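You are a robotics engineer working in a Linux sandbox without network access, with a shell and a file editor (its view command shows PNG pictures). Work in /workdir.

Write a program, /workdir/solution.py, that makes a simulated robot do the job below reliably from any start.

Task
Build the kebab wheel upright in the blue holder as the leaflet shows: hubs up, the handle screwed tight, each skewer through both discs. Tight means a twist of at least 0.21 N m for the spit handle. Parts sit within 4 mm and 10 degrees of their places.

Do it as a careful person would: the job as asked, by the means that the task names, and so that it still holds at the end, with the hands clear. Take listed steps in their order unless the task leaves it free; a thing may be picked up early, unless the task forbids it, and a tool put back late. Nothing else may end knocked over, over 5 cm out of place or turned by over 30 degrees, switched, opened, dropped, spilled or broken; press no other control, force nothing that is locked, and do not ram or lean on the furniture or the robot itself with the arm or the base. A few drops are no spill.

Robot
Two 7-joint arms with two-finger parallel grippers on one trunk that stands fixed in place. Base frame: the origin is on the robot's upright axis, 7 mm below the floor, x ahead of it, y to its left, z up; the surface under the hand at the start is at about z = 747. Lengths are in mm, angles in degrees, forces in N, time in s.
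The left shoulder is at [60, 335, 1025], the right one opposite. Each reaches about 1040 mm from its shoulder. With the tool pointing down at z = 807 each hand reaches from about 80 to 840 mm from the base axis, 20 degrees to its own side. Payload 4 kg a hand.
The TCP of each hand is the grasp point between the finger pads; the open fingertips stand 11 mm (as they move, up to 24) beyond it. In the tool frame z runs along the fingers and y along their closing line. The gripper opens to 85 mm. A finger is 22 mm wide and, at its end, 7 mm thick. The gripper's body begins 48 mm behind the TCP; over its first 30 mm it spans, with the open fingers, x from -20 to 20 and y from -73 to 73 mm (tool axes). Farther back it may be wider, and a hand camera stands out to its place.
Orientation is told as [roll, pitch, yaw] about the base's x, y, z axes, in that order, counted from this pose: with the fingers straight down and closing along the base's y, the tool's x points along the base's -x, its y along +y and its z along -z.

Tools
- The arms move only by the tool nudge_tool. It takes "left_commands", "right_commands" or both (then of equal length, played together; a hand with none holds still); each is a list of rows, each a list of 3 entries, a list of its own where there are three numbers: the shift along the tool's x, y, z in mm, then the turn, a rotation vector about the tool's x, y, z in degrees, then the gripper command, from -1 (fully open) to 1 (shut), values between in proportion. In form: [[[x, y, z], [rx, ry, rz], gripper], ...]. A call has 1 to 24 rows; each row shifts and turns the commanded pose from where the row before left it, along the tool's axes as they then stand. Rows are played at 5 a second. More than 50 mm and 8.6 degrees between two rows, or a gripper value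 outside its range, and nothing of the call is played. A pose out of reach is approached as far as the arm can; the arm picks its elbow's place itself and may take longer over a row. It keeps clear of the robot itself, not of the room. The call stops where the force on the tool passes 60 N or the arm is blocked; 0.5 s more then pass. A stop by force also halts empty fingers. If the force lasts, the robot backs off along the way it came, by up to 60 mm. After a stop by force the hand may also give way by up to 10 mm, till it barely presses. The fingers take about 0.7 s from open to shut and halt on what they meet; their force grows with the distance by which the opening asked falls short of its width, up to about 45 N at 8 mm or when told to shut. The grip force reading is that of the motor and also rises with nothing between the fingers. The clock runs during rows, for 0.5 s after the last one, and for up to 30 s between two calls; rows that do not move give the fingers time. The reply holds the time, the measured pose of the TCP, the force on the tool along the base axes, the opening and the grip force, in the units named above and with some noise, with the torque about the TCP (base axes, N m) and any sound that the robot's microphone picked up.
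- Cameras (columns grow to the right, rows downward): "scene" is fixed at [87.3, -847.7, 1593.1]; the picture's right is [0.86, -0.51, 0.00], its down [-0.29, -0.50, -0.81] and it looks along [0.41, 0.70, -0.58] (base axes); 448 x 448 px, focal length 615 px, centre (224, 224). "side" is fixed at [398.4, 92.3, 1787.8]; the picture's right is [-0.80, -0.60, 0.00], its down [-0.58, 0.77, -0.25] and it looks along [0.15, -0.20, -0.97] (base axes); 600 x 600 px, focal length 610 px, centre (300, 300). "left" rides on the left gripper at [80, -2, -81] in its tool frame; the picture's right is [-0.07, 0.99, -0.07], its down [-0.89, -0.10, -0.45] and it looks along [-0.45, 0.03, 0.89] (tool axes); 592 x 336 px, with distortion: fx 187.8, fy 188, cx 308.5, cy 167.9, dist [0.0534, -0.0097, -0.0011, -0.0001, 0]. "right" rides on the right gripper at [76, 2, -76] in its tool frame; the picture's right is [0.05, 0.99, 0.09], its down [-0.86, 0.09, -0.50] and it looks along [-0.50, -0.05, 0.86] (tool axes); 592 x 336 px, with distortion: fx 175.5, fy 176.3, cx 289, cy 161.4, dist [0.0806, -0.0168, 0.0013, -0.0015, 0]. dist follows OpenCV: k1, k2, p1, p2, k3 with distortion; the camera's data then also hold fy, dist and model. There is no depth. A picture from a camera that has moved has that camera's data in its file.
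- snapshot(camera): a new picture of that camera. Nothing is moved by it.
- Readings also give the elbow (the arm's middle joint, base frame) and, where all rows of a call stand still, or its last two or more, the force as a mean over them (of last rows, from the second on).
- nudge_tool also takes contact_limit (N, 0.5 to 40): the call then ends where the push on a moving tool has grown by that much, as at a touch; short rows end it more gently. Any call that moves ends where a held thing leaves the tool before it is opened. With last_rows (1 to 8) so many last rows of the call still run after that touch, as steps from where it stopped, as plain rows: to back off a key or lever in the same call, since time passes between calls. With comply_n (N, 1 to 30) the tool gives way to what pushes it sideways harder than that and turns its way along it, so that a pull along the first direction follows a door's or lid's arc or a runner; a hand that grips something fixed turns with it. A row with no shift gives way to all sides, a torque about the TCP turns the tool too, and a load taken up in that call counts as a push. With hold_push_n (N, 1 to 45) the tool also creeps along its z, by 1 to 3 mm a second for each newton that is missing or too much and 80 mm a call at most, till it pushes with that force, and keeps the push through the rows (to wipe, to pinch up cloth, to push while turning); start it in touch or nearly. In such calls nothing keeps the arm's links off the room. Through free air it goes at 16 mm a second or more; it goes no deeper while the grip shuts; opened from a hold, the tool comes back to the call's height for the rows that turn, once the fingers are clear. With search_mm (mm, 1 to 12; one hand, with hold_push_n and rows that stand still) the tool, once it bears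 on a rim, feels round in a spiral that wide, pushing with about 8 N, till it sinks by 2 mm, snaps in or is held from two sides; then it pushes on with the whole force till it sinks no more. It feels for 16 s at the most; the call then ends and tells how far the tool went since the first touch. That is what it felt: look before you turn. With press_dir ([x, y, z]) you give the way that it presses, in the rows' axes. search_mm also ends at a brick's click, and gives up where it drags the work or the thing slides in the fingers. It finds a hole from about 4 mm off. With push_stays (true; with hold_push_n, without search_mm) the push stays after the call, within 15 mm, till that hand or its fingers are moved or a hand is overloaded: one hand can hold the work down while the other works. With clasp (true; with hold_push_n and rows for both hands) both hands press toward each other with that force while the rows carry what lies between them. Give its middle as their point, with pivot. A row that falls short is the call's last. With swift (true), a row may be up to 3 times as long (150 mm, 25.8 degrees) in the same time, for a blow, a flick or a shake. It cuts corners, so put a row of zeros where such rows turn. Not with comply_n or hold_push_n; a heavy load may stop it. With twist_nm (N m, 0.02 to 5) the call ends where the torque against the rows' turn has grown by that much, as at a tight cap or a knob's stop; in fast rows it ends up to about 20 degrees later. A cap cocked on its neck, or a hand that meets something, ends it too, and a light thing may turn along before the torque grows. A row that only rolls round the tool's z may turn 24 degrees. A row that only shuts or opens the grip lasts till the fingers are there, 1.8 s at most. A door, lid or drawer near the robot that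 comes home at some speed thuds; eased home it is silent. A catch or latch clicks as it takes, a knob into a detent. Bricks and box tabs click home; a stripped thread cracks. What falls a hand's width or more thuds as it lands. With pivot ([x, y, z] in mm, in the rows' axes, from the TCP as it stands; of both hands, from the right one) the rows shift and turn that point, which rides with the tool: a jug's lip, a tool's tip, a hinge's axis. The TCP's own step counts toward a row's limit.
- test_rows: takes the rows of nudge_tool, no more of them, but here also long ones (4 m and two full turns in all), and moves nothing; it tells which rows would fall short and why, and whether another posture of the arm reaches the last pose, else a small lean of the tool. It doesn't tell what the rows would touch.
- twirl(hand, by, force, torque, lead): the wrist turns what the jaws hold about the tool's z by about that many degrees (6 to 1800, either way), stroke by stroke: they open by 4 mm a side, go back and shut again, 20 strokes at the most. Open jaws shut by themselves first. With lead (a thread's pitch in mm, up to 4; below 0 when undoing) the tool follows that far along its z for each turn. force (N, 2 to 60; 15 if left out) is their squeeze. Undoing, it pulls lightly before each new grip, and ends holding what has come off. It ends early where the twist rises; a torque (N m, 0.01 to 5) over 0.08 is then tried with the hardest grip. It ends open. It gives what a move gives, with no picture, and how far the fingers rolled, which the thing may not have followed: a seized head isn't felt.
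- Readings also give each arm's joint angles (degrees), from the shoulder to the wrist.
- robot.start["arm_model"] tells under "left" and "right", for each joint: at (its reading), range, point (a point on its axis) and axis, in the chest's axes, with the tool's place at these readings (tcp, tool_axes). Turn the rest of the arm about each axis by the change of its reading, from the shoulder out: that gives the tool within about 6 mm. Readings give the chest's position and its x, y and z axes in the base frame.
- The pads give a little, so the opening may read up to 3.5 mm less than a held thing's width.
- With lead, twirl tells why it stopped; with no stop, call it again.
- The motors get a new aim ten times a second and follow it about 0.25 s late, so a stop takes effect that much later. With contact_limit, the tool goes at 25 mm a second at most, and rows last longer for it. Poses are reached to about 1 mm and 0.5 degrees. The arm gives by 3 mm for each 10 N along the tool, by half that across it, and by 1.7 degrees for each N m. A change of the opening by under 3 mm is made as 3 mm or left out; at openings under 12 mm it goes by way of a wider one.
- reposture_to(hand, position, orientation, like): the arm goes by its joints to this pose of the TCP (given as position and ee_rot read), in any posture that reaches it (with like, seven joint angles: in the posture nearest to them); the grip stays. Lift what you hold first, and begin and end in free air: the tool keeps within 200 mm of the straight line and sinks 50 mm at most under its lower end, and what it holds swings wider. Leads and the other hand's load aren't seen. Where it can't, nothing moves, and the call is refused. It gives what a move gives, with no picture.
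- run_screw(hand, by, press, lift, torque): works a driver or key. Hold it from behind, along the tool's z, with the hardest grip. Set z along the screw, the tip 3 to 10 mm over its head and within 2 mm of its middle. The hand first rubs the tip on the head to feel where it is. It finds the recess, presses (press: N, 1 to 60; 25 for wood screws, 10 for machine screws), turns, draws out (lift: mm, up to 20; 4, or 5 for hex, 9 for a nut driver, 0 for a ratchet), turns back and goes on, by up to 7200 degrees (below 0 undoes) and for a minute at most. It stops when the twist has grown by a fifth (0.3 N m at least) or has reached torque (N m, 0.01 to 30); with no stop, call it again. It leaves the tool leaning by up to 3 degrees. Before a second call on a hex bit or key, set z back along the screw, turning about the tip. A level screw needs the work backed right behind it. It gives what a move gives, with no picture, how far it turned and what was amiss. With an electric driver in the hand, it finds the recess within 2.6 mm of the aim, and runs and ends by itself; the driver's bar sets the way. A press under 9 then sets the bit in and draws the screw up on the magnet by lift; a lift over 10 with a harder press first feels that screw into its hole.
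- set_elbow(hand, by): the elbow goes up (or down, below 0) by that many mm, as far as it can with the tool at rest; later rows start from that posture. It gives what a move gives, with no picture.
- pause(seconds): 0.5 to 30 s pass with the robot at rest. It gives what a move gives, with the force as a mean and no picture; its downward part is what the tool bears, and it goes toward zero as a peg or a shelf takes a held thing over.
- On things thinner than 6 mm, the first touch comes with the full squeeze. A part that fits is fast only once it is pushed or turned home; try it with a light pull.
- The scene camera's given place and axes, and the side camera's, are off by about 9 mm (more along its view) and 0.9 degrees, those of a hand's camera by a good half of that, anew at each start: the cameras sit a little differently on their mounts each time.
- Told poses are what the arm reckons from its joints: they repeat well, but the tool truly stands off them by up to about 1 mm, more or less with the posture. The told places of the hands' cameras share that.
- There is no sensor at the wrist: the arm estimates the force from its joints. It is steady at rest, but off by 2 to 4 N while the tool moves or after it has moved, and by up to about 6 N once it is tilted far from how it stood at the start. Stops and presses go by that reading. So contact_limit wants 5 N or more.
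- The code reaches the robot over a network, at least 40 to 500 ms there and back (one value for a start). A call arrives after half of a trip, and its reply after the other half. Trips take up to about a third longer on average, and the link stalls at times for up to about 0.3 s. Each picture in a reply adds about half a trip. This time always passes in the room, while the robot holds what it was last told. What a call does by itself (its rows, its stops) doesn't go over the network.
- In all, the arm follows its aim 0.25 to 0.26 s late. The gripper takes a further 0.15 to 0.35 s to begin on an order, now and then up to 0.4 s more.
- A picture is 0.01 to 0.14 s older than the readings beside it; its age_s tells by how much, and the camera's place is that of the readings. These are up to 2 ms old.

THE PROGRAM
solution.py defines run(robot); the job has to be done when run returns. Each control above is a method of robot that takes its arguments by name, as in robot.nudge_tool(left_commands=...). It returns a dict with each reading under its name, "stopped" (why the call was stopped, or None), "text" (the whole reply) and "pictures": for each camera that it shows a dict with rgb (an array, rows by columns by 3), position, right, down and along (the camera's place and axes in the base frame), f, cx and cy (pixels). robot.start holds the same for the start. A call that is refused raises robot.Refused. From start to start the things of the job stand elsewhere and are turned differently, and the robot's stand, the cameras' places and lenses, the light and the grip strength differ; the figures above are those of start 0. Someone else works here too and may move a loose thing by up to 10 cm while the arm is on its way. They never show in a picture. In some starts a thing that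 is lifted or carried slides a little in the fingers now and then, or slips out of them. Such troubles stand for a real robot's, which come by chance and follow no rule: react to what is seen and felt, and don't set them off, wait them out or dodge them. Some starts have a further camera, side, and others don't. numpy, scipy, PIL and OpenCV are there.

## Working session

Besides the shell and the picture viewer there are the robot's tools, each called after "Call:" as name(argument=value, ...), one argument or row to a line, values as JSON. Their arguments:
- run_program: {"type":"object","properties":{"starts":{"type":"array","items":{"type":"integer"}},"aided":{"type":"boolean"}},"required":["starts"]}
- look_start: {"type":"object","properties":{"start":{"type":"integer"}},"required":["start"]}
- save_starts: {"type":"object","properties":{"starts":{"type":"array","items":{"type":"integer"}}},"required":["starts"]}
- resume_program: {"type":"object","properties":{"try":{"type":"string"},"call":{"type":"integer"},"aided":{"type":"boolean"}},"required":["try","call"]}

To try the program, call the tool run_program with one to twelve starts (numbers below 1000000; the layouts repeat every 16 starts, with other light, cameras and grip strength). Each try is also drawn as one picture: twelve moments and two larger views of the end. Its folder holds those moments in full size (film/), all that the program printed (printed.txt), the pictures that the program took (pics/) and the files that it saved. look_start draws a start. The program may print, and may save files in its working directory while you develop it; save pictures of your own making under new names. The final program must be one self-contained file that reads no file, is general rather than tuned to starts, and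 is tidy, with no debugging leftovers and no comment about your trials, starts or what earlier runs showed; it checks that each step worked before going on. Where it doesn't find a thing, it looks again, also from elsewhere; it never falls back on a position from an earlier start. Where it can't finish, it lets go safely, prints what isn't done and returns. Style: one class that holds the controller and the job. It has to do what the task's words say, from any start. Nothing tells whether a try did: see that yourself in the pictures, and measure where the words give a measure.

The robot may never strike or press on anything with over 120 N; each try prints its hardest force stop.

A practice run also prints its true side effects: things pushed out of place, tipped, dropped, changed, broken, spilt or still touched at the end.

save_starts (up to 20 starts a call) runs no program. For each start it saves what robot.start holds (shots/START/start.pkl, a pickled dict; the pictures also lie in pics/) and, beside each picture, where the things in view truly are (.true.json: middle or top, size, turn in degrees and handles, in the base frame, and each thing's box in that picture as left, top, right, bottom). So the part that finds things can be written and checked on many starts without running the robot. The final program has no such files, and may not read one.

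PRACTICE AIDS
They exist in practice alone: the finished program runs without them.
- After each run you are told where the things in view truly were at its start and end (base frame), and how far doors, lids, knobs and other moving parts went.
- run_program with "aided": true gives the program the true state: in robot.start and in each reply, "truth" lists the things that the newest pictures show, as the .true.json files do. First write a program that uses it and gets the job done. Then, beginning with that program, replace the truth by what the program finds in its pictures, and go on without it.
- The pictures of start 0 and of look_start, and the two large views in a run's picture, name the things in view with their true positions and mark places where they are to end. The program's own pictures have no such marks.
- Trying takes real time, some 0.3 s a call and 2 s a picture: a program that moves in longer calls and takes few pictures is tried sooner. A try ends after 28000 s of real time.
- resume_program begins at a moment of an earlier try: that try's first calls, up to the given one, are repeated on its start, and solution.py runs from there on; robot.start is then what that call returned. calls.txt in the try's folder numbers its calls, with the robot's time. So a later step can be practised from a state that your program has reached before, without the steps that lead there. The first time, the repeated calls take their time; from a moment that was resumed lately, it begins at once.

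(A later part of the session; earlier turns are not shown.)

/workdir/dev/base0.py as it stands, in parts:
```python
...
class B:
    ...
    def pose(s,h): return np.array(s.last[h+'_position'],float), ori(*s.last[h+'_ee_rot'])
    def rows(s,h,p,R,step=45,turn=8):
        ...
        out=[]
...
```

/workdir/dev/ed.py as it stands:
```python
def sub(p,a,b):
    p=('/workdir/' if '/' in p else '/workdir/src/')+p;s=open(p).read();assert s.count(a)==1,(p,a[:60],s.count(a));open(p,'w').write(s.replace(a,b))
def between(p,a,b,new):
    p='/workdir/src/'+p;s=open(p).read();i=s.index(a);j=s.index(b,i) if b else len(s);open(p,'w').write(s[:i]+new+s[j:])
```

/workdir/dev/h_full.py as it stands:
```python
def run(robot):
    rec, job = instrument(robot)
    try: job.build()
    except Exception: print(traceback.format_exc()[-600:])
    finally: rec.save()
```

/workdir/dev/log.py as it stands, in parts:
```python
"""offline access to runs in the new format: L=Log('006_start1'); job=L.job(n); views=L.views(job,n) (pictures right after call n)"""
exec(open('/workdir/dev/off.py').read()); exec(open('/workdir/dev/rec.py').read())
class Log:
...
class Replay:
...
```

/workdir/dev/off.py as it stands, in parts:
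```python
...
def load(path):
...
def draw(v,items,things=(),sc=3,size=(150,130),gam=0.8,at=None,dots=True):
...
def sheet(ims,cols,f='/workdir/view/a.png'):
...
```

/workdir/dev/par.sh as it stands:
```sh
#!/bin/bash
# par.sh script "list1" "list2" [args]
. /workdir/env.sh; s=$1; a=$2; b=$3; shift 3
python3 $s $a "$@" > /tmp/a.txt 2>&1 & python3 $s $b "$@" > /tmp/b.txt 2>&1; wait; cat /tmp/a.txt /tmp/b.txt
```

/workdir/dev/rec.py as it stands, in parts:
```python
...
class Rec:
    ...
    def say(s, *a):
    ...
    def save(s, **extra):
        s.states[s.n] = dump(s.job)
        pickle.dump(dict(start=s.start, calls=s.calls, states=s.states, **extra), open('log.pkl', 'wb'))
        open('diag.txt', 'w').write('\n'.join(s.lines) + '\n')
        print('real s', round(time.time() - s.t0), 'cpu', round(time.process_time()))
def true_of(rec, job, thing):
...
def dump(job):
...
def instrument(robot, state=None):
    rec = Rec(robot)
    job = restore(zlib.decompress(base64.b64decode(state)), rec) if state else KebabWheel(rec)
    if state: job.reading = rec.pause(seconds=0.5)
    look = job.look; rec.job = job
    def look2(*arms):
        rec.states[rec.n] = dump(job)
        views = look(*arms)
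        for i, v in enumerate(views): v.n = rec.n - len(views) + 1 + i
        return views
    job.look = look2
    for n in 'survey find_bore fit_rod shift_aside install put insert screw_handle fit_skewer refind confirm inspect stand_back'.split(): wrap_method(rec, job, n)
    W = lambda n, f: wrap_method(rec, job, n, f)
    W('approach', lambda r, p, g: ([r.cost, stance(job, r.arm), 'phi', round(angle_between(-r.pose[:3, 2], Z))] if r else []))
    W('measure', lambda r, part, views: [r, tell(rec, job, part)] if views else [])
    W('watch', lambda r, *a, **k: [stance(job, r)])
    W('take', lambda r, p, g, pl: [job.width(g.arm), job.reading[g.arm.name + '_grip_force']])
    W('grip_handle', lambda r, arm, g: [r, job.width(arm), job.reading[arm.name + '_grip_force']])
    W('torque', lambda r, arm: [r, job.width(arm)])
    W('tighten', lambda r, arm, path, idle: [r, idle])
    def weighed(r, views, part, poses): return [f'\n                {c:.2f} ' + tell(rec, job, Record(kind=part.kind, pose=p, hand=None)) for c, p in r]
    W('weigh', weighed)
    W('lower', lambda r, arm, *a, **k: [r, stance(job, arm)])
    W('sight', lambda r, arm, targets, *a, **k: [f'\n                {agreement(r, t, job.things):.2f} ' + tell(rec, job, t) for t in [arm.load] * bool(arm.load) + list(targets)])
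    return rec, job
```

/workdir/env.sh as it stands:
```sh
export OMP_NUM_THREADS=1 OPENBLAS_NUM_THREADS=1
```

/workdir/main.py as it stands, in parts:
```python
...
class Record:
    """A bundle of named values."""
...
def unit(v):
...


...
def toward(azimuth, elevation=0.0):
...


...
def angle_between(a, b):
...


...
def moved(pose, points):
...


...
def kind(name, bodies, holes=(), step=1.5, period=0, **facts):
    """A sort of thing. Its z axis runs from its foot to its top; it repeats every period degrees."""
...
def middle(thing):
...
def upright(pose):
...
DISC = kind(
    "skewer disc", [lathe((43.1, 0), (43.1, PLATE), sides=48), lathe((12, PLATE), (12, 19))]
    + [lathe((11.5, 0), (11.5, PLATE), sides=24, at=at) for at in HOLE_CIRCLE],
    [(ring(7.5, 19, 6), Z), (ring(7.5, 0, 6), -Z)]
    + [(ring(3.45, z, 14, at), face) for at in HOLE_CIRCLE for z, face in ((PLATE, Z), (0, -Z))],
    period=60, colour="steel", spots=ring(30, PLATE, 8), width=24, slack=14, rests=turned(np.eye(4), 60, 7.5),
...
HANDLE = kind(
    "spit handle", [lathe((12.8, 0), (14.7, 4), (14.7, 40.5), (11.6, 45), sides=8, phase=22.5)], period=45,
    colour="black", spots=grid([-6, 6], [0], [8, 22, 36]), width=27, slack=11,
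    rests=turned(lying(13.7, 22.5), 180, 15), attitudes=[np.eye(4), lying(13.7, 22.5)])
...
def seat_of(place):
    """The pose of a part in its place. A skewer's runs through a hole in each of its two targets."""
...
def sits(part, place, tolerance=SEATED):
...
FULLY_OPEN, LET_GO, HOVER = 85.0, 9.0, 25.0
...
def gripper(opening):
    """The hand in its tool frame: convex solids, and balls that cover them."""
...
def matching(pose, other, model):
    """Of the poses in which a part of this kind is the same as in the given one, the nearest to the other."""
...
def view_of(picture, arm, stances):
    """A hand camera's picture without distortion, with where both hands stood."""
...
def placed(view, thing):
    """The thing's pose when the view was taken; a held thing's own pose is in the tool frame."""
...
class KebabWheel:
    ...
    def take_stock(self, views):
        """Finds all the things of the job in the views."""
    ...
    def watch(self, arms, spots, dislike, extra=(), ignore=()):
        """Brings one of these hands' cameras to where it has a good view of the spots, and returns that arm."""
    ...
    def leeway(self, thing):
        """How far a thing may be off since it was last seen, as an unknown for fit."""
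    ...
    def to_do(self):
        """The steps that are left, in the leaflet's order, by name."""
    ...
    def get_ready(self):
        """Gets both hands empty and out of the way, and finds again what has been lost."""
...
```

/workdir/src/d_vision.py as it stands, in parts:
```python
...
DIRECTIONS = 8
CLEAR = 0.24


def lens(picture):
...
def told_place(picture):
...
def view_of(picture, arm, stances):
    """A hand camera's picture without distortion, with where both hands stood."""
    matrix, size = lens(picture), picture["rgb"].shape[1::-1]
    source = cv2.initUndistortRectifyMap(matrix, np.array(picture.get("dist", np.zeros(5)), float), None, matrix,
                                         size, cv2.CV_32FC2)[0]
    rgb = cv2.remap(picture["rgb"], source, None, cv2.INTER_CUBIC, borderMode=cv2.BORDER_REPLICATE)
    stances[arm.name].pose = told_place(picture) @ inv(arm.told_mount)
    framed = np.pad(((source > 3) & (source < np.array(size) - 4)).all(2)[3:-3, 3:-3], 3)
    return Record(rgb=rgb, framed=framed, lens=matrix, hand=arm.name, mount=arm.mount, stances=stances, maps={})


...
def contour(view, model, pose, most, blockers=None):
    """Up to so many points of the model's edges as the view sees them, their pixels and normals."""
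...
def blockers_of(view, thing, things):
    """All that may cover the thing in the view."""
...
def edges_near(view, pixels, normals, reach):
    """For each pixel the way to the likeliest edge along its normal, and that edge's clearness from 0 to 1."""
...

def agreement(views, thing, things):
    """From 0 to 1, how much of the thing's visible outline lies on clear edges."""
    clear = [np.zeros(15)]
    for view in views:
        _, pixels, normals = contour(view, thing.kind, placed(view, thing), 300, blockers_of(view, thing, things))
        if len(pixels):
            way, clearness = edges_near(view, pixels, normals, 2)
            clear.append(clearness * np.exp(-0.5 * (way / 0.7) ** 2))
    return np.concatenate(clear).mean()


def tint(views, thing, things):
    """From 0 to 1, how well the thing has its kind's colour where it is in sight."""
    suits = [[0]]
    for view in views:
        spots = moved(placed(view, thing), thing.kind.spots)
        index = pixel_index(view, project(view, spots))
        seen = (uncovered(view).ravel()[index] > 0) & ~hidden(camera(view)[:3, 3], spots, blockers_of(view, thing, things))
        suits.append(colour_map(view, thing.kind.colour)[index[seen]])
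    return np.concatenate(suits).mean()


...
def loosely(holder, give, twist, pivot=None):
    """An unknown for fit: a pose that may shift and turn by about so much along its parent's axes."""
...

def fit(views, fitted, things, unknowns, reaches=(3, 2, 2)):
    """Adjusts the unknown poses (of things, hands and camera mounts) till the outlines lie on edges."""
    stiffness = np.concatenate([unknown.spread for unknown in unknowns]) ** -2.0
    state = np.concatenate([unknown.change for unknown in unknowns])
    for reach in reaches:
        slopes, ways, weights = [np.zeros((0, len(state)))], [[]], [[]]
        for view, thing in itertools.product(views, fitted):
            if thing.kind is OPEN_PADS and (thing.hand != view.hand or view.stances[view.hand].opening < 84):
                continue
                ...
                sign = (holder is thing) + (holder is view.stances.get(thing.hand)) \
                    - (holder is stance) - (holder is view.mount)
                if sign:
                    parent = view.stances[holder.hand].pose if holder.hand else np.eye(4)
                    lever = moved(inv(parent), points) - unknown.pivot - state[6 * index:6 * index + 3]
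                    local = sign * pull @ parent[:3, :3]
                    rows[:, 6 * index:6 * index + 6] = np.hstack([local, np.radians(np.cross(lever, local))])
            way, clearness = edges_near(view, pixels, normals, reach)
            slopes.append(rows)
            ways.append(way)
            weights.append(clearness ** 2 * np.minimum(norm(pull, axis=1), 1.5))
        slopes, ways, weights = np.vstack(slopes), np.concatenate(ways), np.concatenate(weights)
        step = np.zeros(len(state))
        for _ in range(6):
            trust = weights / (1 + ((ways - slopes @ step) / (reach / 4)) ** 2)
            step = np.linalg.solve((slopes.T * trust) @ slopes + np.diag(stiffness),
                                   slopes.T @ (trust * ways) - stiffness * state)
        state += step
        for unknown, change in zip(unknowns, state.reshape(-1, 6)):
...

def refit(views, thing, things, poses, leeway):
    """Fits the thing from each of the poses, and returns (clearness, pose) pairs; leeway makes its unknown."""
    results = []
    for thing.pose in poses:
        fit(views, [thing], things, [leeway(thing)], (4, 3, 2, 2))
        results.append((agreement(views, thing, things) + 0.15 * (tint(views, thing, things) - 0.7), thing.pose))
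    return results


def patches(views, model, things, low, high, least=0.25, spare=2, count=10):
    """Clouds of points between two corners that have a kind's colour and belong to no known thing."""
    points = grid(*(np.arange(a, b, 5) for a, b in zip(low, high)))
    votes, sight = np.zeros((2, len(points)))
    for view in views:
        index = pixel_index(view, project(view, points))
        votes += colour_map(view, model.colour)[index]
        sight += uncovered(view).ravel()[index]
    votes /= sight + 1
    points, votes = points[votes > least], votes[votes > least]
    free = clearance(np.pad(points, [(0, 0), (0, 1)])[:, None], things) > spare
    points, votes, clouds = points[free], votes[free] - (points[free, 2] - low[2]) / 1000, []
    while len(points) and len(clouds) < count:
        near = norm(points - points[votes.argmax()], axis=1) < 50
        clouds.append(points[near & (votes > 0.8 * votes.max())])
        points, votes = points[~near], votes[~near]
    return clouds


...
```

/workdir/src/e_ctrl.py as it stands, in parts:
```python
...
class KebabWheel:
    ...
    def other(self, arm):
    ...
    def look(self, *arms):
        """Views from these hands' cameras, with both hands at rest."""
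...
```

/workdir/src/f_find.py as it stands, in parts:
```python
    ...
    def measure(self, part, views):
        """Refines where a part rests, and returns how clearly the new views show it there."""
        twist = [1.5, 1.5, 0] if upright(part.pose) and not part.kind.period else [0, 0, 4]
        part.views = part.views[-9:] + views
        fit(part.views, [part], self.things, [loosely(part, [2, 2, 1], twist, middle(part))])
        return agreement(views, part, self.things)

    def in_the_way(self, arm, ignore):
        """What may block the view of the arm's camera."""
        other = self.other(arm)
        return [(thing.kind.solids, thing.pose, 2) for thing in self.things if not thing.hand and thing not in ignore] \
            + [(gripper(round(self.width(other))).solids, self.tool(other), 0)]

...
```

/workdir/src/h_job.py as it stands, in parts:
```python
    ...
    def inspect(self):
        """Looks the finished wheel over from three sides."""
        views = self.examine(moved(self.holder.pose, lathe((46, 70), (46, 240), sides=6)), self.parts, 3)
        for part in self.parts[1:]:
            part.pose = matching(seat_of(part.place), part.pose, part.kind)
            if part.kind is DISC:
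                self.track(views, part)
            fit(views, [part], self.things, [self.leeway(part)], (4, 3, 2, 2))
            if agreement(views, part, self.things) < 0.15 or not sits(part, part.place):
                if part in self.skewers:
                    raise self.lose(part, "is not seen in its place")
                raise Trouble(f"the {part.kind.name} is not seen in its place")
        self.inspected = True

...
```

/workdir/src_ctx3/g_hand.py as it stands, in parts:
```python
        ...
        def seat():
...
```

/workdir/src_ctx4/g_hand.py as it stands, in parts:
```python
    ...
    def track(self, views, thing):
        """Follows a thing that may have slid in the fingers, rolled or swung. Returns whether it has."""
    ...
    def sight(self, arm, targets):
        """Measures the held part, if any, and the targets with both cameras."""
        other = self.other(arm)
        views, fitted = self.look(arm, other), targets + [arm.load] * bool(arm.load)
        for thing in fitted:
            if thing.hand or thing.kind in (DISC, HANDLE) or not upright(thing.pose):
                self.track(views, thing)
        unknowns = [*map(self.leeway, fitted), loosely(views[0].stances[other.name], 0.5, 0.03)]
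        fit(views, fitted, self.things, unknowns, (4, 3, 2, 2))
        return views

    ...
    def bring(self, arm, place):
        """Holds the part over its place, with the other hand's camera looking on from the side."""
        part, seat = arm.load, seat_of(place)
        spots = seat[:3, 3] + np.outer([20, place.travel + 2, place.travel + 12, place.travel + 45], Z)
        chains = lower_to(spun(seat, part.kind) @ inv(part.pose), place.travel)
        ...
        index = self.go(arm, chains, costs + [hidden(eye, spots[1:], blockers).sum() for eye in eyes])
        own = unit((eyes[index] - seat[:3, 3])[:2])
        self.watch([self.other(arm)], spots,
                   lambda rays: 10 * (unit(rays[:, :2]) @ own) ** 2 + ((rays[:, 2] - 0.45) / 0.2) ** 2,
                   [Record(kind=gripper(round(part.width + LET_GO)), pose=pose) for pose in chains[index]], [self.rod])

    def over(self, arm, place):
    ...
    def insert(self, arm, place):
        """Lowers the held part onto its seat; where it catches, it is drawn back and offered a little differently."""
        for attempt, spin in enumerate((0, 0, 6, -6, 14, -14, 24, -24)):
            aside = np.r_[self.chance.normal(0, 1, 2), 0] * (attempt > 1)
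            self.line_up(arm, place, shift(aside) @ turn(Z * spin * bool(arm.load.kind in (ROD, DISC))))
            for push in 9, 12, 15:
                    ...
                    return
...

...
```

```bash
cd /workdir && . ./env.sh && python3 - <<'E'
exec(open('/workdir/dev/ed.py').read())
sub('d_vision.py','''            slopes.append(rows)
            ways.append(way)
''','''            noise = np.maximum(norm(pull, axis=1) / FINEST_SCALE, 1)
            slopes.append(rows / noise[:, None])
            ways.append(way / noise)
''')
sub('d_vision.py','''CLEAR = 0.24
''','''CLEAR = 0.24
FINEST_SCALE = 0.75  # pixels per mm; a closer view tells no more, since the outlines are only so exact
''')
sub('d_vision.py','''def fit(views, fitted''','''def unsteady(views):
    """Unknowns for fit: how far the hands stood off their told poses when they took the views."""
    stances = [view.stances[view.hand] for view in views]
    for view, stance in zip(views, stances):
        stance.pose = view.told
    return [loosely(stance, 0.5, 0.03) for stance in stances]


def fit(views, fitted''')
sub('d_vision.py','''    stances[arm.name].pose = told_place(picture) @ inv(arm.told_mount)
''','''    stances[arm.name].pose = told = told_place(picture) @ inv(arm.told_mount)
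''')
sub('d_vision.py','''    return Record(rgb=rgb, framed=framed, lens=matrix, hand=arm.name, mount=arm.mount, stances=stances, maps={})''',
'''    return Record(rgb=rgb, framed=framed, lens=matrix, hand=arm.name, mount=arm.mount, stances=stances, told=told,
                  maps={})''')
sub('g_hand.py','''        other = self.other(arm)
        views, fitted = self.look(arm, other), targets + [arm.load] * bool(arm.load)
''','''        views, fitted = self.look(arm, self.other(arm)), targets + [arm.load] * bool(arm.load)
''')
sub('g_hand.py','''        unknowns = [*map(self.leeway, fitted), loosely(views[0].stances[other.name], 0.5, 0.03)]
        fit(views, fitted, self.things, unknowns, (4, 3, 2, 2))
''','''        fit(views, fitted, self.things, [*map(self.leeway, fitted), *unsteady(views[1:])], (4, 3, 2, 2))
''')
sub('f_find.py','''        part.views = part.views[-9:] + views
        fit(part.views, [part], self.things, [loosely(part, [2, 2, 1], twist, middle(part))])
''','''        unknowns = [loosely(part, [2, 2, 1], twist, middle(part)), *unsteady(part.views[-9:])]
        part.views = part.views[-9:] + views
        fit(part.views, [part], self.things, unknowns, (5, 4, 3, 2, 2))
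''')
E
./build.sh; cat > dev/t10.py <<'E'
"""scores of staying and of rivals at all logged sightings"""
exec(open('/workdir/dev/log.py').read())
orig=main.refit;R=[]
def spy(*a): r=orig(*a);R.extend(r);return r
main.refit=spy
for run in sys.argv[1].split(','):
    L=Log(run);lines=[l.split() for l in open(L.dir+'/diag.txt')];out=[]
    for m in [int(w[0])-2 for w in lines if len(w)==3 and w[2]=='sight']:
        job=L.job(m);arm=next((a for a in job.arms if a.load),None)
        if not arm: continue
        part=arm.load;V=L.views(job,m);R.clear();before=part.pose;job.look=lambda *a:V
        job.sight(arm,[]) if len(sys.argv)>2 else job.track(V,part)
        rec=Record(truth=[t for v in V for t in v.truth or []]);rows=[]
        for s,part.pose in R:
            p,c,tr=true_of(rec,job,part);ends=[0*Z,part.kind.length*Z]
            if tr: rows.append([s,norm(moved(part.pose,ends)-moved(before,ends),axis=1).max(),norm(c-tr['centre'])+abs(angle_between(p[:3,2],Z)-tr['tilt'])*0.5,angle_between(part.pose[:3,2],before[:3,2]),norm(moved(part.pose@inv(before),part.pinch)-part.pinch)])
        if rows: out.append((run,m,part.kind.name.split()[-1],np.array(rows)))
    pickle.dump(out,open(f'/tmp/t10_{run}.pkl','wb'))
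E
time dev/par.sh dev/t10.py 016_start4,016_start0,016_start1 016_start2,016_start8,016_start10
cat > dev/t10s.py <<'E'
import pickle,glob,numpy as np
np.set_printoptions(suppress=True,precision=2,linewidth=200)
D=[x for f in sorted(glob.glob('/tmp/t10_*.pkl')) for x in pickle.load(open(f,'rb'))]
print(len(D),'stayed score when right: pct',np.percentile([r[0,0] for *_,r in D if r[0,2]<3.5],[0,2,10,50]))
for run,m,n,r in D:
    b=r[1:][r[1:,0].argmax()]
    if r[0,2]>3.5 or b[2]>3.5 and b[0]>r[0,0]-0.03: print(run[4:],m,n,'stay',r[0,:3],'rival',b)
E
python3 dev/t10s.py
```

```text
197 stayed score when right: pct [0.26 0.35 0.43 0.55]
start0 98 handle stay [0.4  0.32 1.69] rival [0.45 2.75 3.97 0.19 2.21]
start0 124 rod stay [0.33 4.3  5.4 ] rival [0.49 9.06 0.33 4.1  1.  ]
start0 128 rod stay [0.32 1.3  4.96] rival [ 0.45 10.25  0.46  3.02  4.02]
start1 122 handle stay [0.58 0.93 3.82] rival [0.57 1.2  4.09 0.17 1.15]
start10 512 skewer stay [0.59 1.37 4.36] rival [0.64 8.78 9.45 1.27 8.47]
start4 579 skewer stay [0.55 1.07 1.33] rival [ 0.6  20.   19.71  0.49 19.89]
start8 491 skewer stay [0.44 0.88 1.74] rival [ 0.44 52.85 43.17 11.26 23.45]
start8 606 skewer stay [0.54 0.68 1.42] rival [ 0.57 37.29 21.58 16.63  8.77]
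start8 612 skewer stay [0.54 1.15 0.75] rival [ 0.61 67.58 31.06 22.83 15.83]
start8 615 skewer stay [ 0.59  2.44 36.59] rival [ 0.6   2.65 36.33  1.02  0.34]
start8 618 skewer stay [ 0.59  0.28 35.07] rival [ 0.6   0.79 34.8   0.14  0.79]
start8 622 skewer stay [ 0.45  2.25 37.81] rival [ 0.56 23.64 23.96  6.27 13.23]
start8 626 skewer stay [ 0.54  1.36 14.47] rival [ 0.64 26.43  0.84 13.13 11.63]
start8 636 skewer stay [0.57 1.02 0.95] rival [0.56 7.71 7.84 0.61 7.68]
start8 657 skewer stay [0.42 1.82 3.88] rival [0.45 3.62 1.39 0.77 3.24]
real	2m16.117s
user	4m1.873s
sys	0m2.294s
```

```bash
cd /workdir && . ./env.sh && python3 - <<'E'
exec(open('/workdir/dev/log.py').read())
ims=[]
for run,m in (('016_start10',512),('016_start4',579),('016_start8',606),('016_start8',612)):
    L=Log(run);job=L.job(m);part=next(a.load for a in job.arms if a.load);V=L.views(job,m);at=moved(placed(V[0],part),Z*70)
    job.track(V,part)
    for v in V: ims.append(draw(v,[part],job.things,sc=1.3,size=(280,280),at=at))
sheet(ims,4)
E
```

```text
(no output)
```

View /workdir/view/a.png

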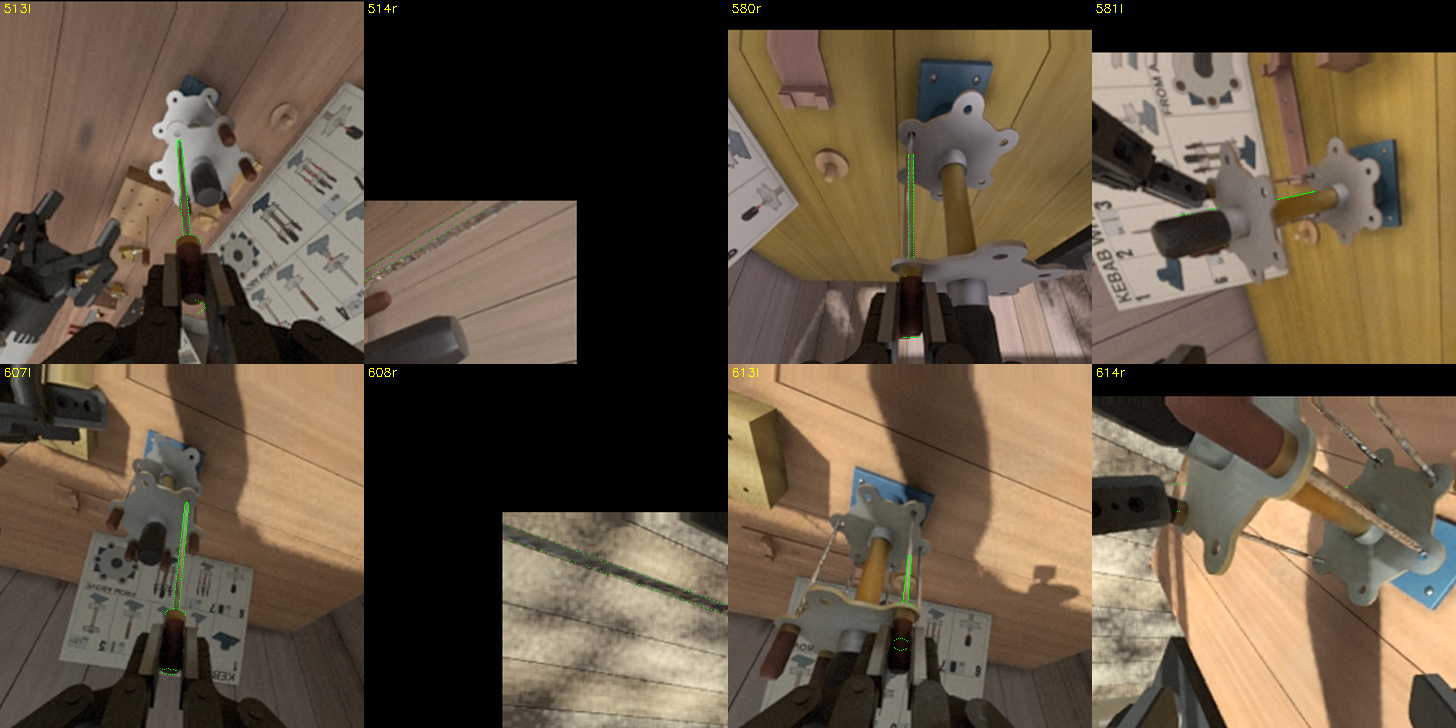

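```bash
cd /workdir && . ./env.sh && python3 - <<'E'
exec(open('/workdir/dev/ed.py').read())
between('d_vision.py','def agreement(','def tint(','''def hits(views, thing, things):
    """From 0 to 1, how well each visible point of the thing's outline lies on a clear edge."""
    clear = [np.zeros(15)]
    for view in views:
        _, pixels, normals = contour(view, thing.kind, placed(view, thing), 300, blockers_of(view, thing, things))
        if len(pixels):
            way, clearness = edges_near(view, pixels, normals, 2)
            clear.append(clearness * np.exp(-0.5 * (way / 0.7) ** 2))
    return np.concatenate(clear)


def agreement(views, thing, things):
    return hits(views, thing, things).mean()


''')
between('d_vision.py','def refit(','def patches(','''def refit(views, thing, things, poses, leeway):
    """Fits the thing from each of the poses, and returns (clearness, pose) pairs; leeway makes its unknown.

    Outline that one pose hides and another shows counts as no better than chance.
    """
    results = []
    for thing.pose in poses:
        fit(views, [thing], things, [leeway(thing)], (4, 3, 2, 2))
        results.append((hits(views, thing, things), tint(views, thing, things), thing.pose))
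    most = max((len(clear) for clear, _, _ in results), default=0)
    return [(BY_CHANCE + (clear - BY_CHANCE).sum() / most + 0.15 * (colour - 0.7), pose)
            for clear, colour, pose in results]


''')
sub('d_vision.py','CLEAR = 0.24\n','BY_CHANCE, CLEAR = 0.15, 0.24\n')
E
./build.sh; dev/par.sh dev/t10.py 016_start4,016_start0,016_start1 016_start2,016_start8,016_start10; python3 dev/t10s.py
```

```text
197 stayed score when right: pct [0.26 0.35 0.43 0.55]
start0 98 handle stay [0.4  0.32 1.69] rival [0.41 2.75 3.97 0.19 2.21]
start0 124 rod stay [0.33 4.3  5.4 ] rival [0.46 9.06 0.33 4.1  1.  ]
start0 128 rod stay [0.32 1.3  4.96] rival [ 0.44 10.25  0.46  3.02  4.02]
start1 122 handle stay [0.58 0.93 3.82] rival [0.57 1.2  4.09 0.17 1.15]
start10 512 skewer stay [0.59 1.37 4.36] rival [0.61 3.4  0.52 0.24 3.39]
start8 612 skewer stay [0.54 1.15 0.75] rival [ 0.56 62.18 35.92 24.3   8.39]
start8 615 skewer stay [ 0.59  2.44 36.59] rival [ 0.6   2.65 36.33  1.02  0.34]
start8 618 skewer stay [ 0.59  0.28 35.07] rival [ 0.56  0.79 34.8   0.14  0.79]
start8 622 skewer stay [ 0.45  2.25 37.81] rival [ 0.55 62.75  2.05 25.47 10.15]
start8 626 skewer stay [ 0.54  1.36 14.47] rival [ 0.6  26.43  0.84 13.13 11.63]
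start8 636 skewer stay [0.57 1.02 0.95] rival [0.56 7.71 7.84 0.61 7.68]
start8 657 skewer stay [0.42 1.82 3.88] rival [0.45 3.62 1.39 0.77 3.24]
```

```bash
cd /workdir && . ./env.sh && python3 - <<'E'
exec(open('/workdir/dev/ed.py').read())
between('g_hand.py','    def sight(','    # ------------------------------------------------------------ picking','''    def sight(self, arm, targets):
        """Measures the targets and the held part, if any, with both cameras."""
        views = self.look(arm, self.other(arm))
        fitted, unknowns = [], unsteady(views[1:])
        for thing in targets + [arm.load] * bool(arm.load):
            if thing.hand or thing.kind in (DISC, HANDLE) or not upright(thing.pose):
                self.track(views, thing)
            fitted.append(thing)
            unknowns.append(self.leeway(thing))
            fit(views, fitted, self.things, unknowns, (4, 3, 2, 2))
        return views

''')
E
./build.sh; cat > dev/t11.py <<'E'
"""the final inspection on logged views"""
exec(open('/workdir/dev/log.py').read())
for run in sys.argv[1].split(','):
    L=Log(run);lines=[l.split() for l in open(L.dir+'/diag.txt')]
    for n in [int(w[0]) for w in lines if w[2:4]==['>','inspect']]:
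      for align in (0,1):
        job=L.job(n);views=[L.view(job,k) for k in [k for k in L.shots if k>n][:3]];out=''
        if align: fit(views,job.parts,job.things,unsteady(views),(6,4,3,2))
        for part in job.parts[1:]:
            part.pose = matching(seat_of(part.place), part.pose, part.kind)
            if part.kind is DISC: job.track(views, part)
            fit(views, [part], job.things, [job.leeway(part)], (4, 3, 2, 2))
            s=seat_of(part.place)
            out+=' %.2f/%.1f/%.0f'%(agreement(views, part, job.things),norm(middle(part)-moved(s,Z*part.kind.length/2)),angle_between(s[:3,2],part.pose[:3,2]))
        print(run[9:],n,align,out)
E
dev/par.sh dev/t11.py 016_start4,016_start0,016_start1 016_start2,016_start8,016_start10
```

```text
4 702 0  0.54/1.3/1 0.52/1.8/1 0.44/2.9/1 0.50/0.6/0 0.60/1.2/0 0.58/0.7/0 0.53/1.0/1 0.55/0.9/0 0.61/1.4/0 0.63/0.8/0
4 702 1  0.55/1.7/1 0.52/1.9/1 0.45/3.0/1 0.52/0.4/0 0.60/1.4/0 0.62/0.5/0 0.52/1.0/0 0.57/0.8/0 0.62/1.2/0 0.64/0.9/0
0 566 0  0.51/1.0/0 0.55/1.2/0 0.40/2.0/0 0.38/0.8/0 0.47/1.7/1 0.53/1.8/1 0.54/0.8/0 0.53/4.5/2 0.60/1.0/0 0.57/1.0/1
0 566 1  0.56/1.3/0 0.60/1.3/0 0.43/1.8/1 0.48/0.5/0 0.58/0.8/0 0.61/1.1/0 0.61/0.5/0 0.61/1.8/0 0.60/0.8/0 0.60/1.9/0
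0 605 0  0.50/1.2/0 0.56/1.3/0 0.41/1.9/0 0.43/1.2/0 0.51/1.5/1 0.55/1.0/1 0.55/0.8/0 0.52/4.4/1 0.59/0.9/0 0.55/1.2/1
0 605 1  0.54/1.1/0 0.55/1.2/0 0.43/1.8/0 0.44/0.7/0 0.53/0.8/0 0.57/1.0/0 0.58/0.8/0 0.57/3.2/1 0.59/0.9/0 0.57/1.1/1
0 644 0  0.54/0.9/0 0.56/0.9/1 0.44/1.3/0 0.46/0.9/0 0.56/1.7/1 0.56/1.1/0 0.62/1.0/0 0.51/2.5/0 0.66/1.1/0 0.57/2.2/0
0 644 1  0.57/1.1/0 0.58/1.3/1 0.45/1.6/0 0.48/0.8/1 0.56/0.8/0 0.59/1.0/0 0.67/1.0/0 0.55/2.2/0 0.66/1.2/0 0.59/2.1/0
1 658 0  0.47/1.3/1 0.51/2.7/0 0.37/1.0/1 0.39/1.0/0 0.46/4.3/0 0.40/1.7/1 0.50/2.6/2 0.48/4.7/1 0.63/2.0/1 0.46/1.7/2
1 658 1  0.54/1.1/0 0.58/1.7/0 0.41/0.9/0 0.50/0.6/0 0.52/1.9/0 0.51/1.8/1 0.55/1.1/0 0.52/2.3/1 0.63/1.7/0 0.55/1.1/1
1 697 0  0.50/1.3/0 0.58/0.9/1 0.36/1.3/0 0.43/1.6/0 0.49/1.6/0 0.50/2.0/1 0.64/1.8/0 0.44/2.4/0 0.52/1.6/0 0.50/2.5/0
1 697 1  0.54/0.8/0 0.64/0.8/0 0.42/1.1/0 0.47/1.1/0 0.53/1.4/0 0.53/1.8/1 0.65/1.3/0 0.49/2.0/1 0.62/1.6/0 0.61/1.6/0
2 539 0  0.61/1.3/0 0.60/0.8/1 0.52/0.8/0 0.43/0.4/1 0.56/1.1/1 0.68/2.0/0 0.64/1.2/0 0.75/1.2/0 0.67/1.1/0 0.62/1.6/0
2 539 1  0.59/1.9/0 0.61/0.7/1 0.52/1.3/0 0.47/0.4/1 0.59/1.1/0 0.67/1.5/0 0.65/1.3/0 0.74/1.4/0 0.68/1.1/0 0.61/1.3/0
8 679 0  0.52/0.6/0 0.55/0.9/0 0.48/1.3/0 0.46/0.7/0 0.58/1.7/0 0.50/1.2/0 0.58/1.5/1 0.59/1.1/1 0.65/1.6/0 0.55/2.2/2
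8 679 1  0.52/0.4/0 0.56/0.5/0 0.47/1.1/0 0.47/0.9/0 0.57/1.6/0 0.50/1.1/0 0.58/1.6/1 0.59/1.1/1 0.65/1.4/0 0.54/2.1/2
10 561 0  0.52/0.2/0 0.58/0.4/0 0.43/0.4/0 0.47/0.6/0 0.66/1.5/0 0.57/0.6/1 0.60/1.7/1 0.56/0.9/1 0.65/1.1/1 0.58/1.2/1
10 561 1  0.51/0.7/0 0.60/0.8/0 0.43/0.9/0 0.47/0.3/0 0.67/1.4/0 0.59/0.4/1 0.61/1.4/1 0.57/1.1/1 0.66/1.1/0 0.58/1.0/1
```

```bash
cd /workdir && . ./env.sh && python3 - <<'E'
exec(open('/workdir/dev/ed.py').read())
sub('h_job.py','''        for part in self.parts[1:]:
            part.pose = matching''','''        fit(views, self.parts, self.things, unsteady(views), (6, 4, 3, 2))
        for part in self.parts[1:]:
            part.pose = matching''')
sub('h_job.py','''< 0.15 or not sits(part, part.place):''','''< 0.2 or not sits(part, part.place, 6):''')
sub('g_hand.py','''        for attempt, spin in enumerate((0, 0, 6, -6, 14, -14, 24, -24)):
            aside = np.r_[self.chance.normal(0, 1, 2), 0] * (attempt > 1)
''','''        for attempt, spin in enumerate((0, 0, 4, -4, 12, -12)):
            aside = toward(self.chance.uniform(0, 360)) * attempt / 2
''')
sub('g_hand.py','''        own = unit((eyes[index] - seat[:3, 3])[:2])
        self.watch([self.other(arm)], spots,
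                   lambda rays: 10 * (unit(rays[:, :2]) @ own) ** 2 + ((rays[:, 2] - 0.45) / 0.2) ** 2,
                   [Record(kind=gripper(round(part.width + LET_GO)), pose=pose) for pose in chains[index]], [self.rod])
''','''        if place.travel:
            own = unit((eyes[index] - seat[:3, 3])[:2])
            way_down = [Record(kind=gripper(round(part.width + LET_GO)), pose=pose) for pose in chains[index]]
            self.watch([self.other(arm)], spots,
                       lambda rays: 10 * (unit(rays[:, :2]) @ own) ** 2 + ((rays[:, 2] - 0.45) / 0.2) ** 2,
                       way_down, [self.rod])
''')
E
./build.sh dev/h_full.py; grep -h "slipped" runs/*/diag.txt -H | grep -E "in (take|put|insert|lower) " | awk '{print $1,$2,$6,$8,$9}' | sort -u
```

```text
runs/009_start8/diag.txt: 41 put spit handle
runs/013_start10/diag.txt: 113 insert spit rod
runs/013_start10/diag.txt: 113 put spit rod
runs/016_start0/diag.txt: 40 take spit handle
runs/016_start10/diag.txt: 69 put skewer disc
runs/016_start4/diag.txt: 242 put skewer disc
runs/016_start4/diag.txt: 73 put skewer disc
```

Call:
run_program(
  starts=[3,5,6,7,9,10,11,12,13,14,15,8],
  aided=true,
)

```text
start 3: the program ran to its end; ended at 967 s after 313 calls; force stops 0; side effects: kb handle is still touched; picture: runs/018_start3/film.png
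truly, at the start (base frame, mm): spit rod middle [706.0, -78.0, 760.0], turned 0.0 degrees; skewer disc middle [337.0, 136.0, 745.0], turned 156.0 degrees; skewer disc middle [698.0, 233.0, 745.0], turned -97.0 degrees; spacer sleeve middle [711.0, 93.0, 794.0], turned -90.0 degrees; kebab skewer middle [527.0, -121.0, 827.0], turned -90.0 degrees; kebab skewer middle [577.0, -121.0, 827.0], turned -90.0 degrees; kebab skewer middle [527.0, -166.0, 827.0], turned -90.0 degrees; kebab skewer middle [577.0, -166.0, 827.0], turned -90.0 degrees; kebab skewer middle [528.0, -213.0, 827.0], turned -90.0 degrees; kebab skewer middle [578.0, -213.0, 827.0], turned -90.0 degrees; spit handle middle [647.0, -280.0, 750.0], turned 75.0 degrees; gas valve middle [462.0, -356.0, 768.0], turned -125.0 degrees; gas valve middle [641.0, -359.0, 768.0], turned -115.0 degrees; gas valve middle [599.0, -450.0, 768.0], turned -92.0 degrees; gas valve middle [490.0, -477.0, 768.0], turned -45.0 degrees; igniter cell middle [711.0, -352.0, 765.0], turned -90.0 degrees
truly, at the end (base frame, mm): spit rod middle [566.0, 28.0, 852.0], turned 26.0 degrees; skewer disc middle [567.0, 27.0, 932.0], turned -95.0 degrees; skewer disc middle [566.0, 28.0, 813.0], turned -154.0 degrees; spacer sleeve middle [567.0, 27.0, 873.0], turned -123.0 degrees; kebab skewer middle [527.0, -121.0, 827.0], turned -90.0 degrees; kebab skewer middle [577.0, -121.0, 827.0], turned -90.0 degrees; kebab skewer middle [527.0, -166.0, 827.0], turned -90.0 degrees; kebab skewer middle [577.0, -166.0, 827.0], turned -90.0 degrees; kebab skewer middle [528.0, -213.0, 827.0], turned -90.0 degrees; kebab skewer middle [578.0, -213.0, 827.0], turned -90.0 degrees; spit handle middle [567.0, 27.0, 964.0], turned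 134.0 degrees; leaflet middle [854.0, -93.0, 868.0], turned -87.0 degrees; gas valve middle [641.0, -359.0, 768.0], turned -115.0 degrees; igniter cell middle [711.0, -352.0, 765.0], turned -90.0 degrees; gas valve middle [462.0, -356.0, 768.0], turned -125.0 degrees; igniter module middle [686.0, -432.0, 773.0], turned -66.0 degrees
ile "solution.py", line 1751, in build
    next(iter(self.to_do().values()))()
    ~~~~~~~~~~~~~~~~~~~~~~~~~~~~~~~~~^^
  File "solution.py", line 1811, in g
    try: r = f(*a, **k)
             ~^^^^^^^^^
  File "solution.py", line 1628, in screw_handle
    twist = self.tighten(arm, np.mean(idle) + wanted) - np.mean(idle)
            ~~~~~~~~~~~~^^^^^^^^^^^^^^^^^^^^^^^^^^^^^
  File "solution.py", line 1814, in g
    if after: rec.say(name, *after(r, *a, **k))
                             ~~~~~^^^^^^^^^^^^
TypeError: instrument.<locals>.<lambda>() missing 1 required positional argument: 'idle'

real s 4131 cpu 383

start 5: the simulator could not run this start; take another

start 6: the simulator could not run this start; take another

start 7: the simulator could not run this start; take another

start 9: the simulator could not run this start; take another

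start 10: the simulator could not run this start; take another

start 11: the simulator could not run this start; take another

start 12: the simulator could not run this start; take another

start 13: the program ran to its end; ended at 988 s after 357 calls; force stops 0; side effects: kb handle is still touched; picture: runs/018_start13/film.png
truly, at the start (base frame, mm): spit rod middle [770.0, -70.0, 771.0], turned 5.0 degrees; skewer disc middle [504.0, 160.0, 756.0], turned 180.0 degrees; skewer disc middle [736.0, 361.0, 756.0], turned -27.0 degrees; spacer sleeve middle [761.0, 100.0, 805.0], turned -85.0 degrees; kebab skewer middle [594.0, -128.0, 838.0], turned -85.0 degrees; kebab skewer middle [644.0, -124.0, 838.0], turned -85.0 degrees; kebab skewer middle [599.0, -173.0, 838.0], turned -85.0 degrees; kebab skewer middle [648.0, -169.0, 838.0], turned -85.0 degrees; kebab skewer middle [603.0, -220.0, 838.0], turned -85.0 degrees; kebab skewer middle [652.0, -216.0, 838.0], turned -85.0 degrees; spit handle middle [508.0, 44.0, 761.0], turned 16.0 degrees; gas valve middle [551.0, -384.0, 779.0], turned -97.0 degrees
truly, at the end (base frame, mm): spit rod middle [621.0, 24.0, 863.0], turned 31.0 degrees; skewer disc middle [621.0, 24.0, 824.0], turned -150.0 degrees; skewer disc middle [621.0, 24.0, 943.0], turned -30.0 degrees; spacer sleeve middle [622.0, 24.0, 884.0], turned -98.0 degrees; kebab skewer middle [594.0, -128.0, 838.0], turned -85.0 degrees; kebab skewer middle [644.0, -124.0, 838.0], turned -85.0 degrees; kebab skewer middle [599.0, -173.0, 838.0], turned -85.0 degrees; kebab skewer middle [648.0, -169.0, 838.0], turned -85.0 degrees; kebab skewer middle [603.0, -220.0, 838.0], turned -85.0 degrees; kebab skewer middle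 [652.0, -216.0, 838.0], turned -85.0 degrees; spit handle middle [621.0, 24.0, 975.0], turned -104.0 degrees; gas valve middle [730.0, -361.0, 779.0], turned -99.0 degrees; gas valve middle [551.0, -384.0, 779.0], turned -97.0 degrees; igniter cell middle [797.0, -343.0, 776.0], turned -85.0 degrees; igniter button middle [879.0, -291.0, 759.0], turned -33.0 degrees; gas valve middle [644.0, -449.0, 779.0], turned -69.0 degrees
Setback: the skewer disc slipped out of the fingers
ile "solution.py", line 1751, in build
    next(iter(self.to_do().values()))()
    ~~~~~~~~~~~~~~~~~~~~~~~~~~~~~~~~~^^
  File "solution.py", line 1811, in g
    try: r = f(*a, **k)
             ~^^^^^^^^^
  File "solution.py", line 1628, in screw_handle
    twist = self.tighten(arm, np.mean(idle) + wanted) - np.mean(idle)
            ~~~~~~~~~~~~^^^^^^^^^^^^^^^^^^^^^^^^^^^^^
  File "solution.py", line 1814, in g
    if after: rec.say(name, *after(r, *a, **k))
                             ~~~~~^^^^^^^^^^^^
TypeError: instrument.<locals>.<lambda>() missing 1 required positional argument: 'idle'

real s 4183 cpu 435

start 14: the program ran to its end; ended at 837 s after 298 calls; force stops 0; side effects: kb handle is still touched; picture: runs/018_start14/film.png
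truly, at the start (base frame, mm): spit rod middle [747.0, -74.0, 767.0], turned -6.0 degrees; skewer disc middle [595.0, 251.0, 752.0], turned -165.0 degrees; skewer disc middle [752.0, 207.0, 752.0], turned 109.0 degrees; spacer sleeve middle [770.0, 95.0, 800.0], turned -96.0 degrees; kebab skewer middle [564.0, -98.0, 834.0], turned -96.0 degrees; kebab skewer middle [614.0, -103.0, 834.0], turned -96.0 degrees; kebab skewer middle [560.0, -143.0, 833.0], turned -96.0 degrees; kebab skewer middle [610.0, -148.0, 833.0], turned -96.0 degrees; kebab skewer middle [555.0, -190.0, 833.0], turned -96.0 degrees; kebab skewer middle [605.0, -195.0, 833.0], turned -96.0 degrees; spit handle middle [526.0, 117.0, 756.0], turned -25.0 degrees; gas valve middle [530.0, -326.0, 774.0], turned -100.0 degrees; gas valve middle [562.0, -393.0, 774.0], turned -66.0 degrees; gas valve middle [623.0, -335.0, 774.0], turned -145.0 degrees; gas valve middle [606.0, -433.0, 774.0], turned -65.0 degrees; igniter cell middle [723.0, -347.0, 772.0], turned -96.0 degrees
truly, at the end (base frame, mm): spit rod middle [619.0, 46.0, 858.0], turned 19.0 degrees; skewer disc middle [619.0, 46.0, 820.0], turned -161.0 degrees; skewer disc middle [619.0, 46.0, 939.0], turned 79.0 degrees; spacer sleeve middle [620.0, 46.0, 879.0], turned -106.0 degrees; kebab skewer middle [564.0, -98.0, 834.0], turned -96.0 degrees; kebab skewer middle [614.0, -103.0, 834.0], turned -96.0 degrees; kebab skewer middle [560.0, -143.0, 833.0], turned -96.0 degrees; kebab skewer middle [610.0, -148.0, 833.0], turned -96.0 degrees; kebab skewer middle [555.0, -190.0, 833.0], turned -96.0 degrees; kebab skewer middle [605.0, -195.0, 833.0], turned -96.0 degrees; spit handle middle [619.0, 46.0, 971.0], turned 90.0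 degrees; gas valve middle [623.0, -335.0, 774.0], turned -145.0 degrees; igniter cell middle [723.0, -347.0, 772.0], turned -96.0 degrees; gas valve middle [530.0, -326.0, 774.0], turned -100.0 degrees; leaflet middle [944.0, 20.0, 875.0], turned -96.0 degrees; igniter button middle [832.0, -320.0, 755.0], turned -40.0 degrees
ile "solution.py", line 1751, in build
    next(iter(self.to_do().values()))()
    ~~~~~~~~~~~~~~~~~~~~~~~~~~~~~~~~~^^
  File "solution.py", line 1811, in g
    try: r = f(*a, **k)
             ~^^^^^^^^^
  File "solution.py", line 1628, in screw_handle
    twist = self.tighten(arm, np.mean(idle) + wanted) - np.mean(idle)
            ~~~~~~~~~~~~^^^^^^^^^^^^^^^^^^^^^^^^^^^^^
  File "solution.py", line 1814, in g
    if after: rec.say(name, *after(r, *a, **k))
                             ~~~~~^^^^^^^^^^^^
TypeError: instrument.<locals>.<lambda>() missing 1 required positional argument: 'idle'

real s 4021 cpu 382

start 15: the simulator could not run this start; take another

start 8: the simulator could not run this start; take another
```

```bash
cd /workdir && . ./env.sh; ls -d runs/018*; ls runs/018_start5 2>/dev/null; sed -i "s/    W('tighten', lambda r, arm, path, idle: \[r, idle\])/    W('tighten', lambda r, arm, *a: [r, *a])/" dev/rec.py; python3 - <<'E'
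exec(open('/workdir/dev/ed.py').read())
sub('dev/rec.py','''        if after: rec.say(name, *after(r, *a, **k))
''','''        try:
            if after: rec.say(name, *after(r, *a, **k))
        except Exception as e: rec.say(name, 'log error', e)
''')
sub('dev/rec.py',"""'cpu', round(time.process_time()))""","""'cpu', round(time.process_time()), 'MB', __import__('resource').getrusage(0).ru_maxrss // 1000)""")
E
cat > dev/t12.py <<'E'
exec(open('/workdir/dev/log.py').read())
import resource
rss=lambda:resource.getrusage(0).ru_maxrss//1000
print('import',rss());L=Log(sys.argv[1]);r=Replay(L);job=KebabWheel(r);print('log',rss())
for _ in range(7):
    t=time.time();job.get_ready();k,f=next(iter(job.to_do().items()))
    try: f()
    except Trouble as e: print(e)
    print(k,r.k,rss(),round(time.time()-t))
E
timeout 500 python3 dev/t12.py 018_start13 2>&1 | tail -12
```

```text
runs/018_start10
runs/018_start11
runs/018_start12
runs/018_start13
runs/018_start14
runs/018_start15
runs/018_start3
runs/018_start5
runs/018_start6
runs/018_start7
runs/018_start8
runs/018_start9
pics
printed.txt
solution.py
           ~~~~~~~~~~~~^^^^^^^^^^^^
  File "/workdir/main.py", line 1298, in confirm
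    part.views = self.examine(moved(pose, part.kind.spots), [stand_in])
                 ~~~~~~~~~~~~^^^^^^^^^^^^^^^^^^^^^^^^^^^^^^^^^^^^^^^^^^
  File "/workdir/main.py", line 1241, in examine
    views += self.look(arm)
             ~~~~~~~~~^^^^^
  File "/workdir/main.py", line 968, in look
    return [view_of(self.robot.snapshot(camera=arm.name)["pictures"][arm.name], arm, stances) for arm in arms]
                    ~~~~~~~~~~~~~~~~~~~^^^^^^^^^^^^^^^^^
  File "<string>", line 31, in call
AssertionError: (154, 'snapshot', 'nudge_tool')
```

```bash
cd /workdir && . ./env.sh && for d in runs/018*; do echo $d $(ls $d/pics | wc -l) $(ls $d/pics | sort -n | tail -1) "$(tail -c 200 $d/printed.txt | tail -2)"; done; timeout 300 python3 dev/t12.py 018_start14 2>&1 | head -10; free -m; df -h /workdir | tail -1; du -sh runs
```

```text
runs/018_start10 28 040_right.png Setback: no hand can take the spit handle
runs/018_start11 44 081_left.png 
runs/018_start12 28 040_right.png Setback: no hand can take the spit handle
Setback: no hand can take the spit handle
runs/018_start13 184 384_right.png 
real s 4183 cpu 435
runs/018_start14 154 336_right.png 
real s 4021 cpu 382
runs/018_start15 44 086_left.png Setback: the skewer disc is no longer where it was
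runs/018_start3 166 351_right.png 
real s 4131 cpu 383
runs/018_start5 46 076_right.png Setback: the spit handle slipped out of the fingers
runs/018_start6 44 083_right.png 
runs/018_start7 48 098_right.png Setback: the right hand fell short of its way
runs/018_start8 46 086_right.png Setback: the spit handle slipped out of the fingers
runs/018_start9 48 093_left.png 
import 95
log 98
find the parts and build the wheel 23 305 64
stand the rod in the holder 54 375 13
put on the lower disc 81 383 7
put on the sleeve 109 389 7
put on the upper disc 138 398 7
put on the handle 166 409 6
Traceback (most recent call last):
  File "/workdir/dev/t12.py", line 7, in <module>
               total        used        free      shared  buff/cache   available
Mem:            3984         343        3542          13         321        3640
Swap:              0           0           0
/dev/vda        252G  2.6G   79G   4% /
1.1G	runs
```

```bash
cd /workdir && . ./env.sh && ls runs/018_start12/pics | head -30 | tr '\n' ' '; cat runs/018_start12/pics/0*7_left.json | head -c 600; cat > dev/mkworlds.py <<'E'
"""surveys from the saved pictures of a run -> /tmp/world_k.pkl"""
exec(open('/workdir/dev/log.py').read())
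import json
def survey_of(run,k):
    job=KebabWheel(Record(start=pickle.load(open(f'/workdir/shots/{k}/start.pkl','rb'))));views=[]
    for f in [f for f in sorted(glob.glob(f'/workdir/runs/{run}/pics/*.png')) if '/000_' not in f][:8]:
        p=dict(json.load(open(f[:-3]+'json')),rgb=cv2.imread(f)[...,::-1].copy())
        views.append(view_of(p,job.arms['right' in f],{a.name:Record(pose=a.home,opening=85,hand=None) for a in job.arms}))
    return job,views
if 'mkworlds' in sys.argv[0]:
  for k in map(int,sys.argv[1].split(',')):
    job,views=survey_of(f'{"016" if k in (0,1,2,4) else "018"}_start{k}',k);job.take_stock(views)
    pickle.dump([(t.kind.name,t.pose) for t in job.things],open(f'/tmp/world_{k}.pkl','wb'));print(k,len(job.things),middle(job.handle),flush=True)
E
```

```text
000_left.json 000_left.png 000_right.json 000_right.png 000_scene.json 000_scene.png 000_side.json 000_side.png 005_left.json 005_left.png 008_left.json 008_left.png 010_left.json 010_left.png 013_left.json 013_left.png 018_right.json 018_right.png 021_right.json 021_right.png 023_right.json 023_right.png 026_right.json 026_right.png 033_right.json 033_right.png 040_right.json 040_right.png cat: 'runs/018_start12/pics/0*7_left.json': No such file or directory
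```

```bash
cd /workdir && . ./env.sh && cat runs/018_start12/pics/005_left.json | tr -d ' \n' | head -c 500; echo; timeout 570 dev/par.sh dev/mkworlds.py 10,3,0,1,2,4,5 12,13,14,15,6,7,8 | tail -20
```

```text
{"position":[356.2,247.4,1098.0],"right":[-0.0141,0.999,0.0433],"down":[0.9297,-0.0029,0.3684],"along":[0.3682,0.0455,-0.9287],"f":213.8,"cx":292.1,"cy":169.9,"fy":213.0,"dist":[0.07,-0.0306,0.0003,-0.0004,0],"model":"radial","age_s":0.042}
10 26 [ 741.22 -184.95  762.46]
3 25 [ 647.42 -280.08  749.77]
0 27 [766.44  14.53 761.31]
1 25 [464.55 127.32 755.42]
2 30 [ 586.64 -104.97  758.53]
4 26 [557.6   67.9  757.42]
5 26 [669.49 -22.82 752.84]
12 27 [ 682.5  -118.32  757.48]
13 30 [508.71  44.41 760.67]
14 26 [526.62 117.87 755.58]
15 28 [725.27 144.62 758.9 ]
6 27 [ 601.56 -162.13  759.91]
7 25 [640.81 143.82 757.36]
8 29 [622.79  45.97 761.3 ]
```

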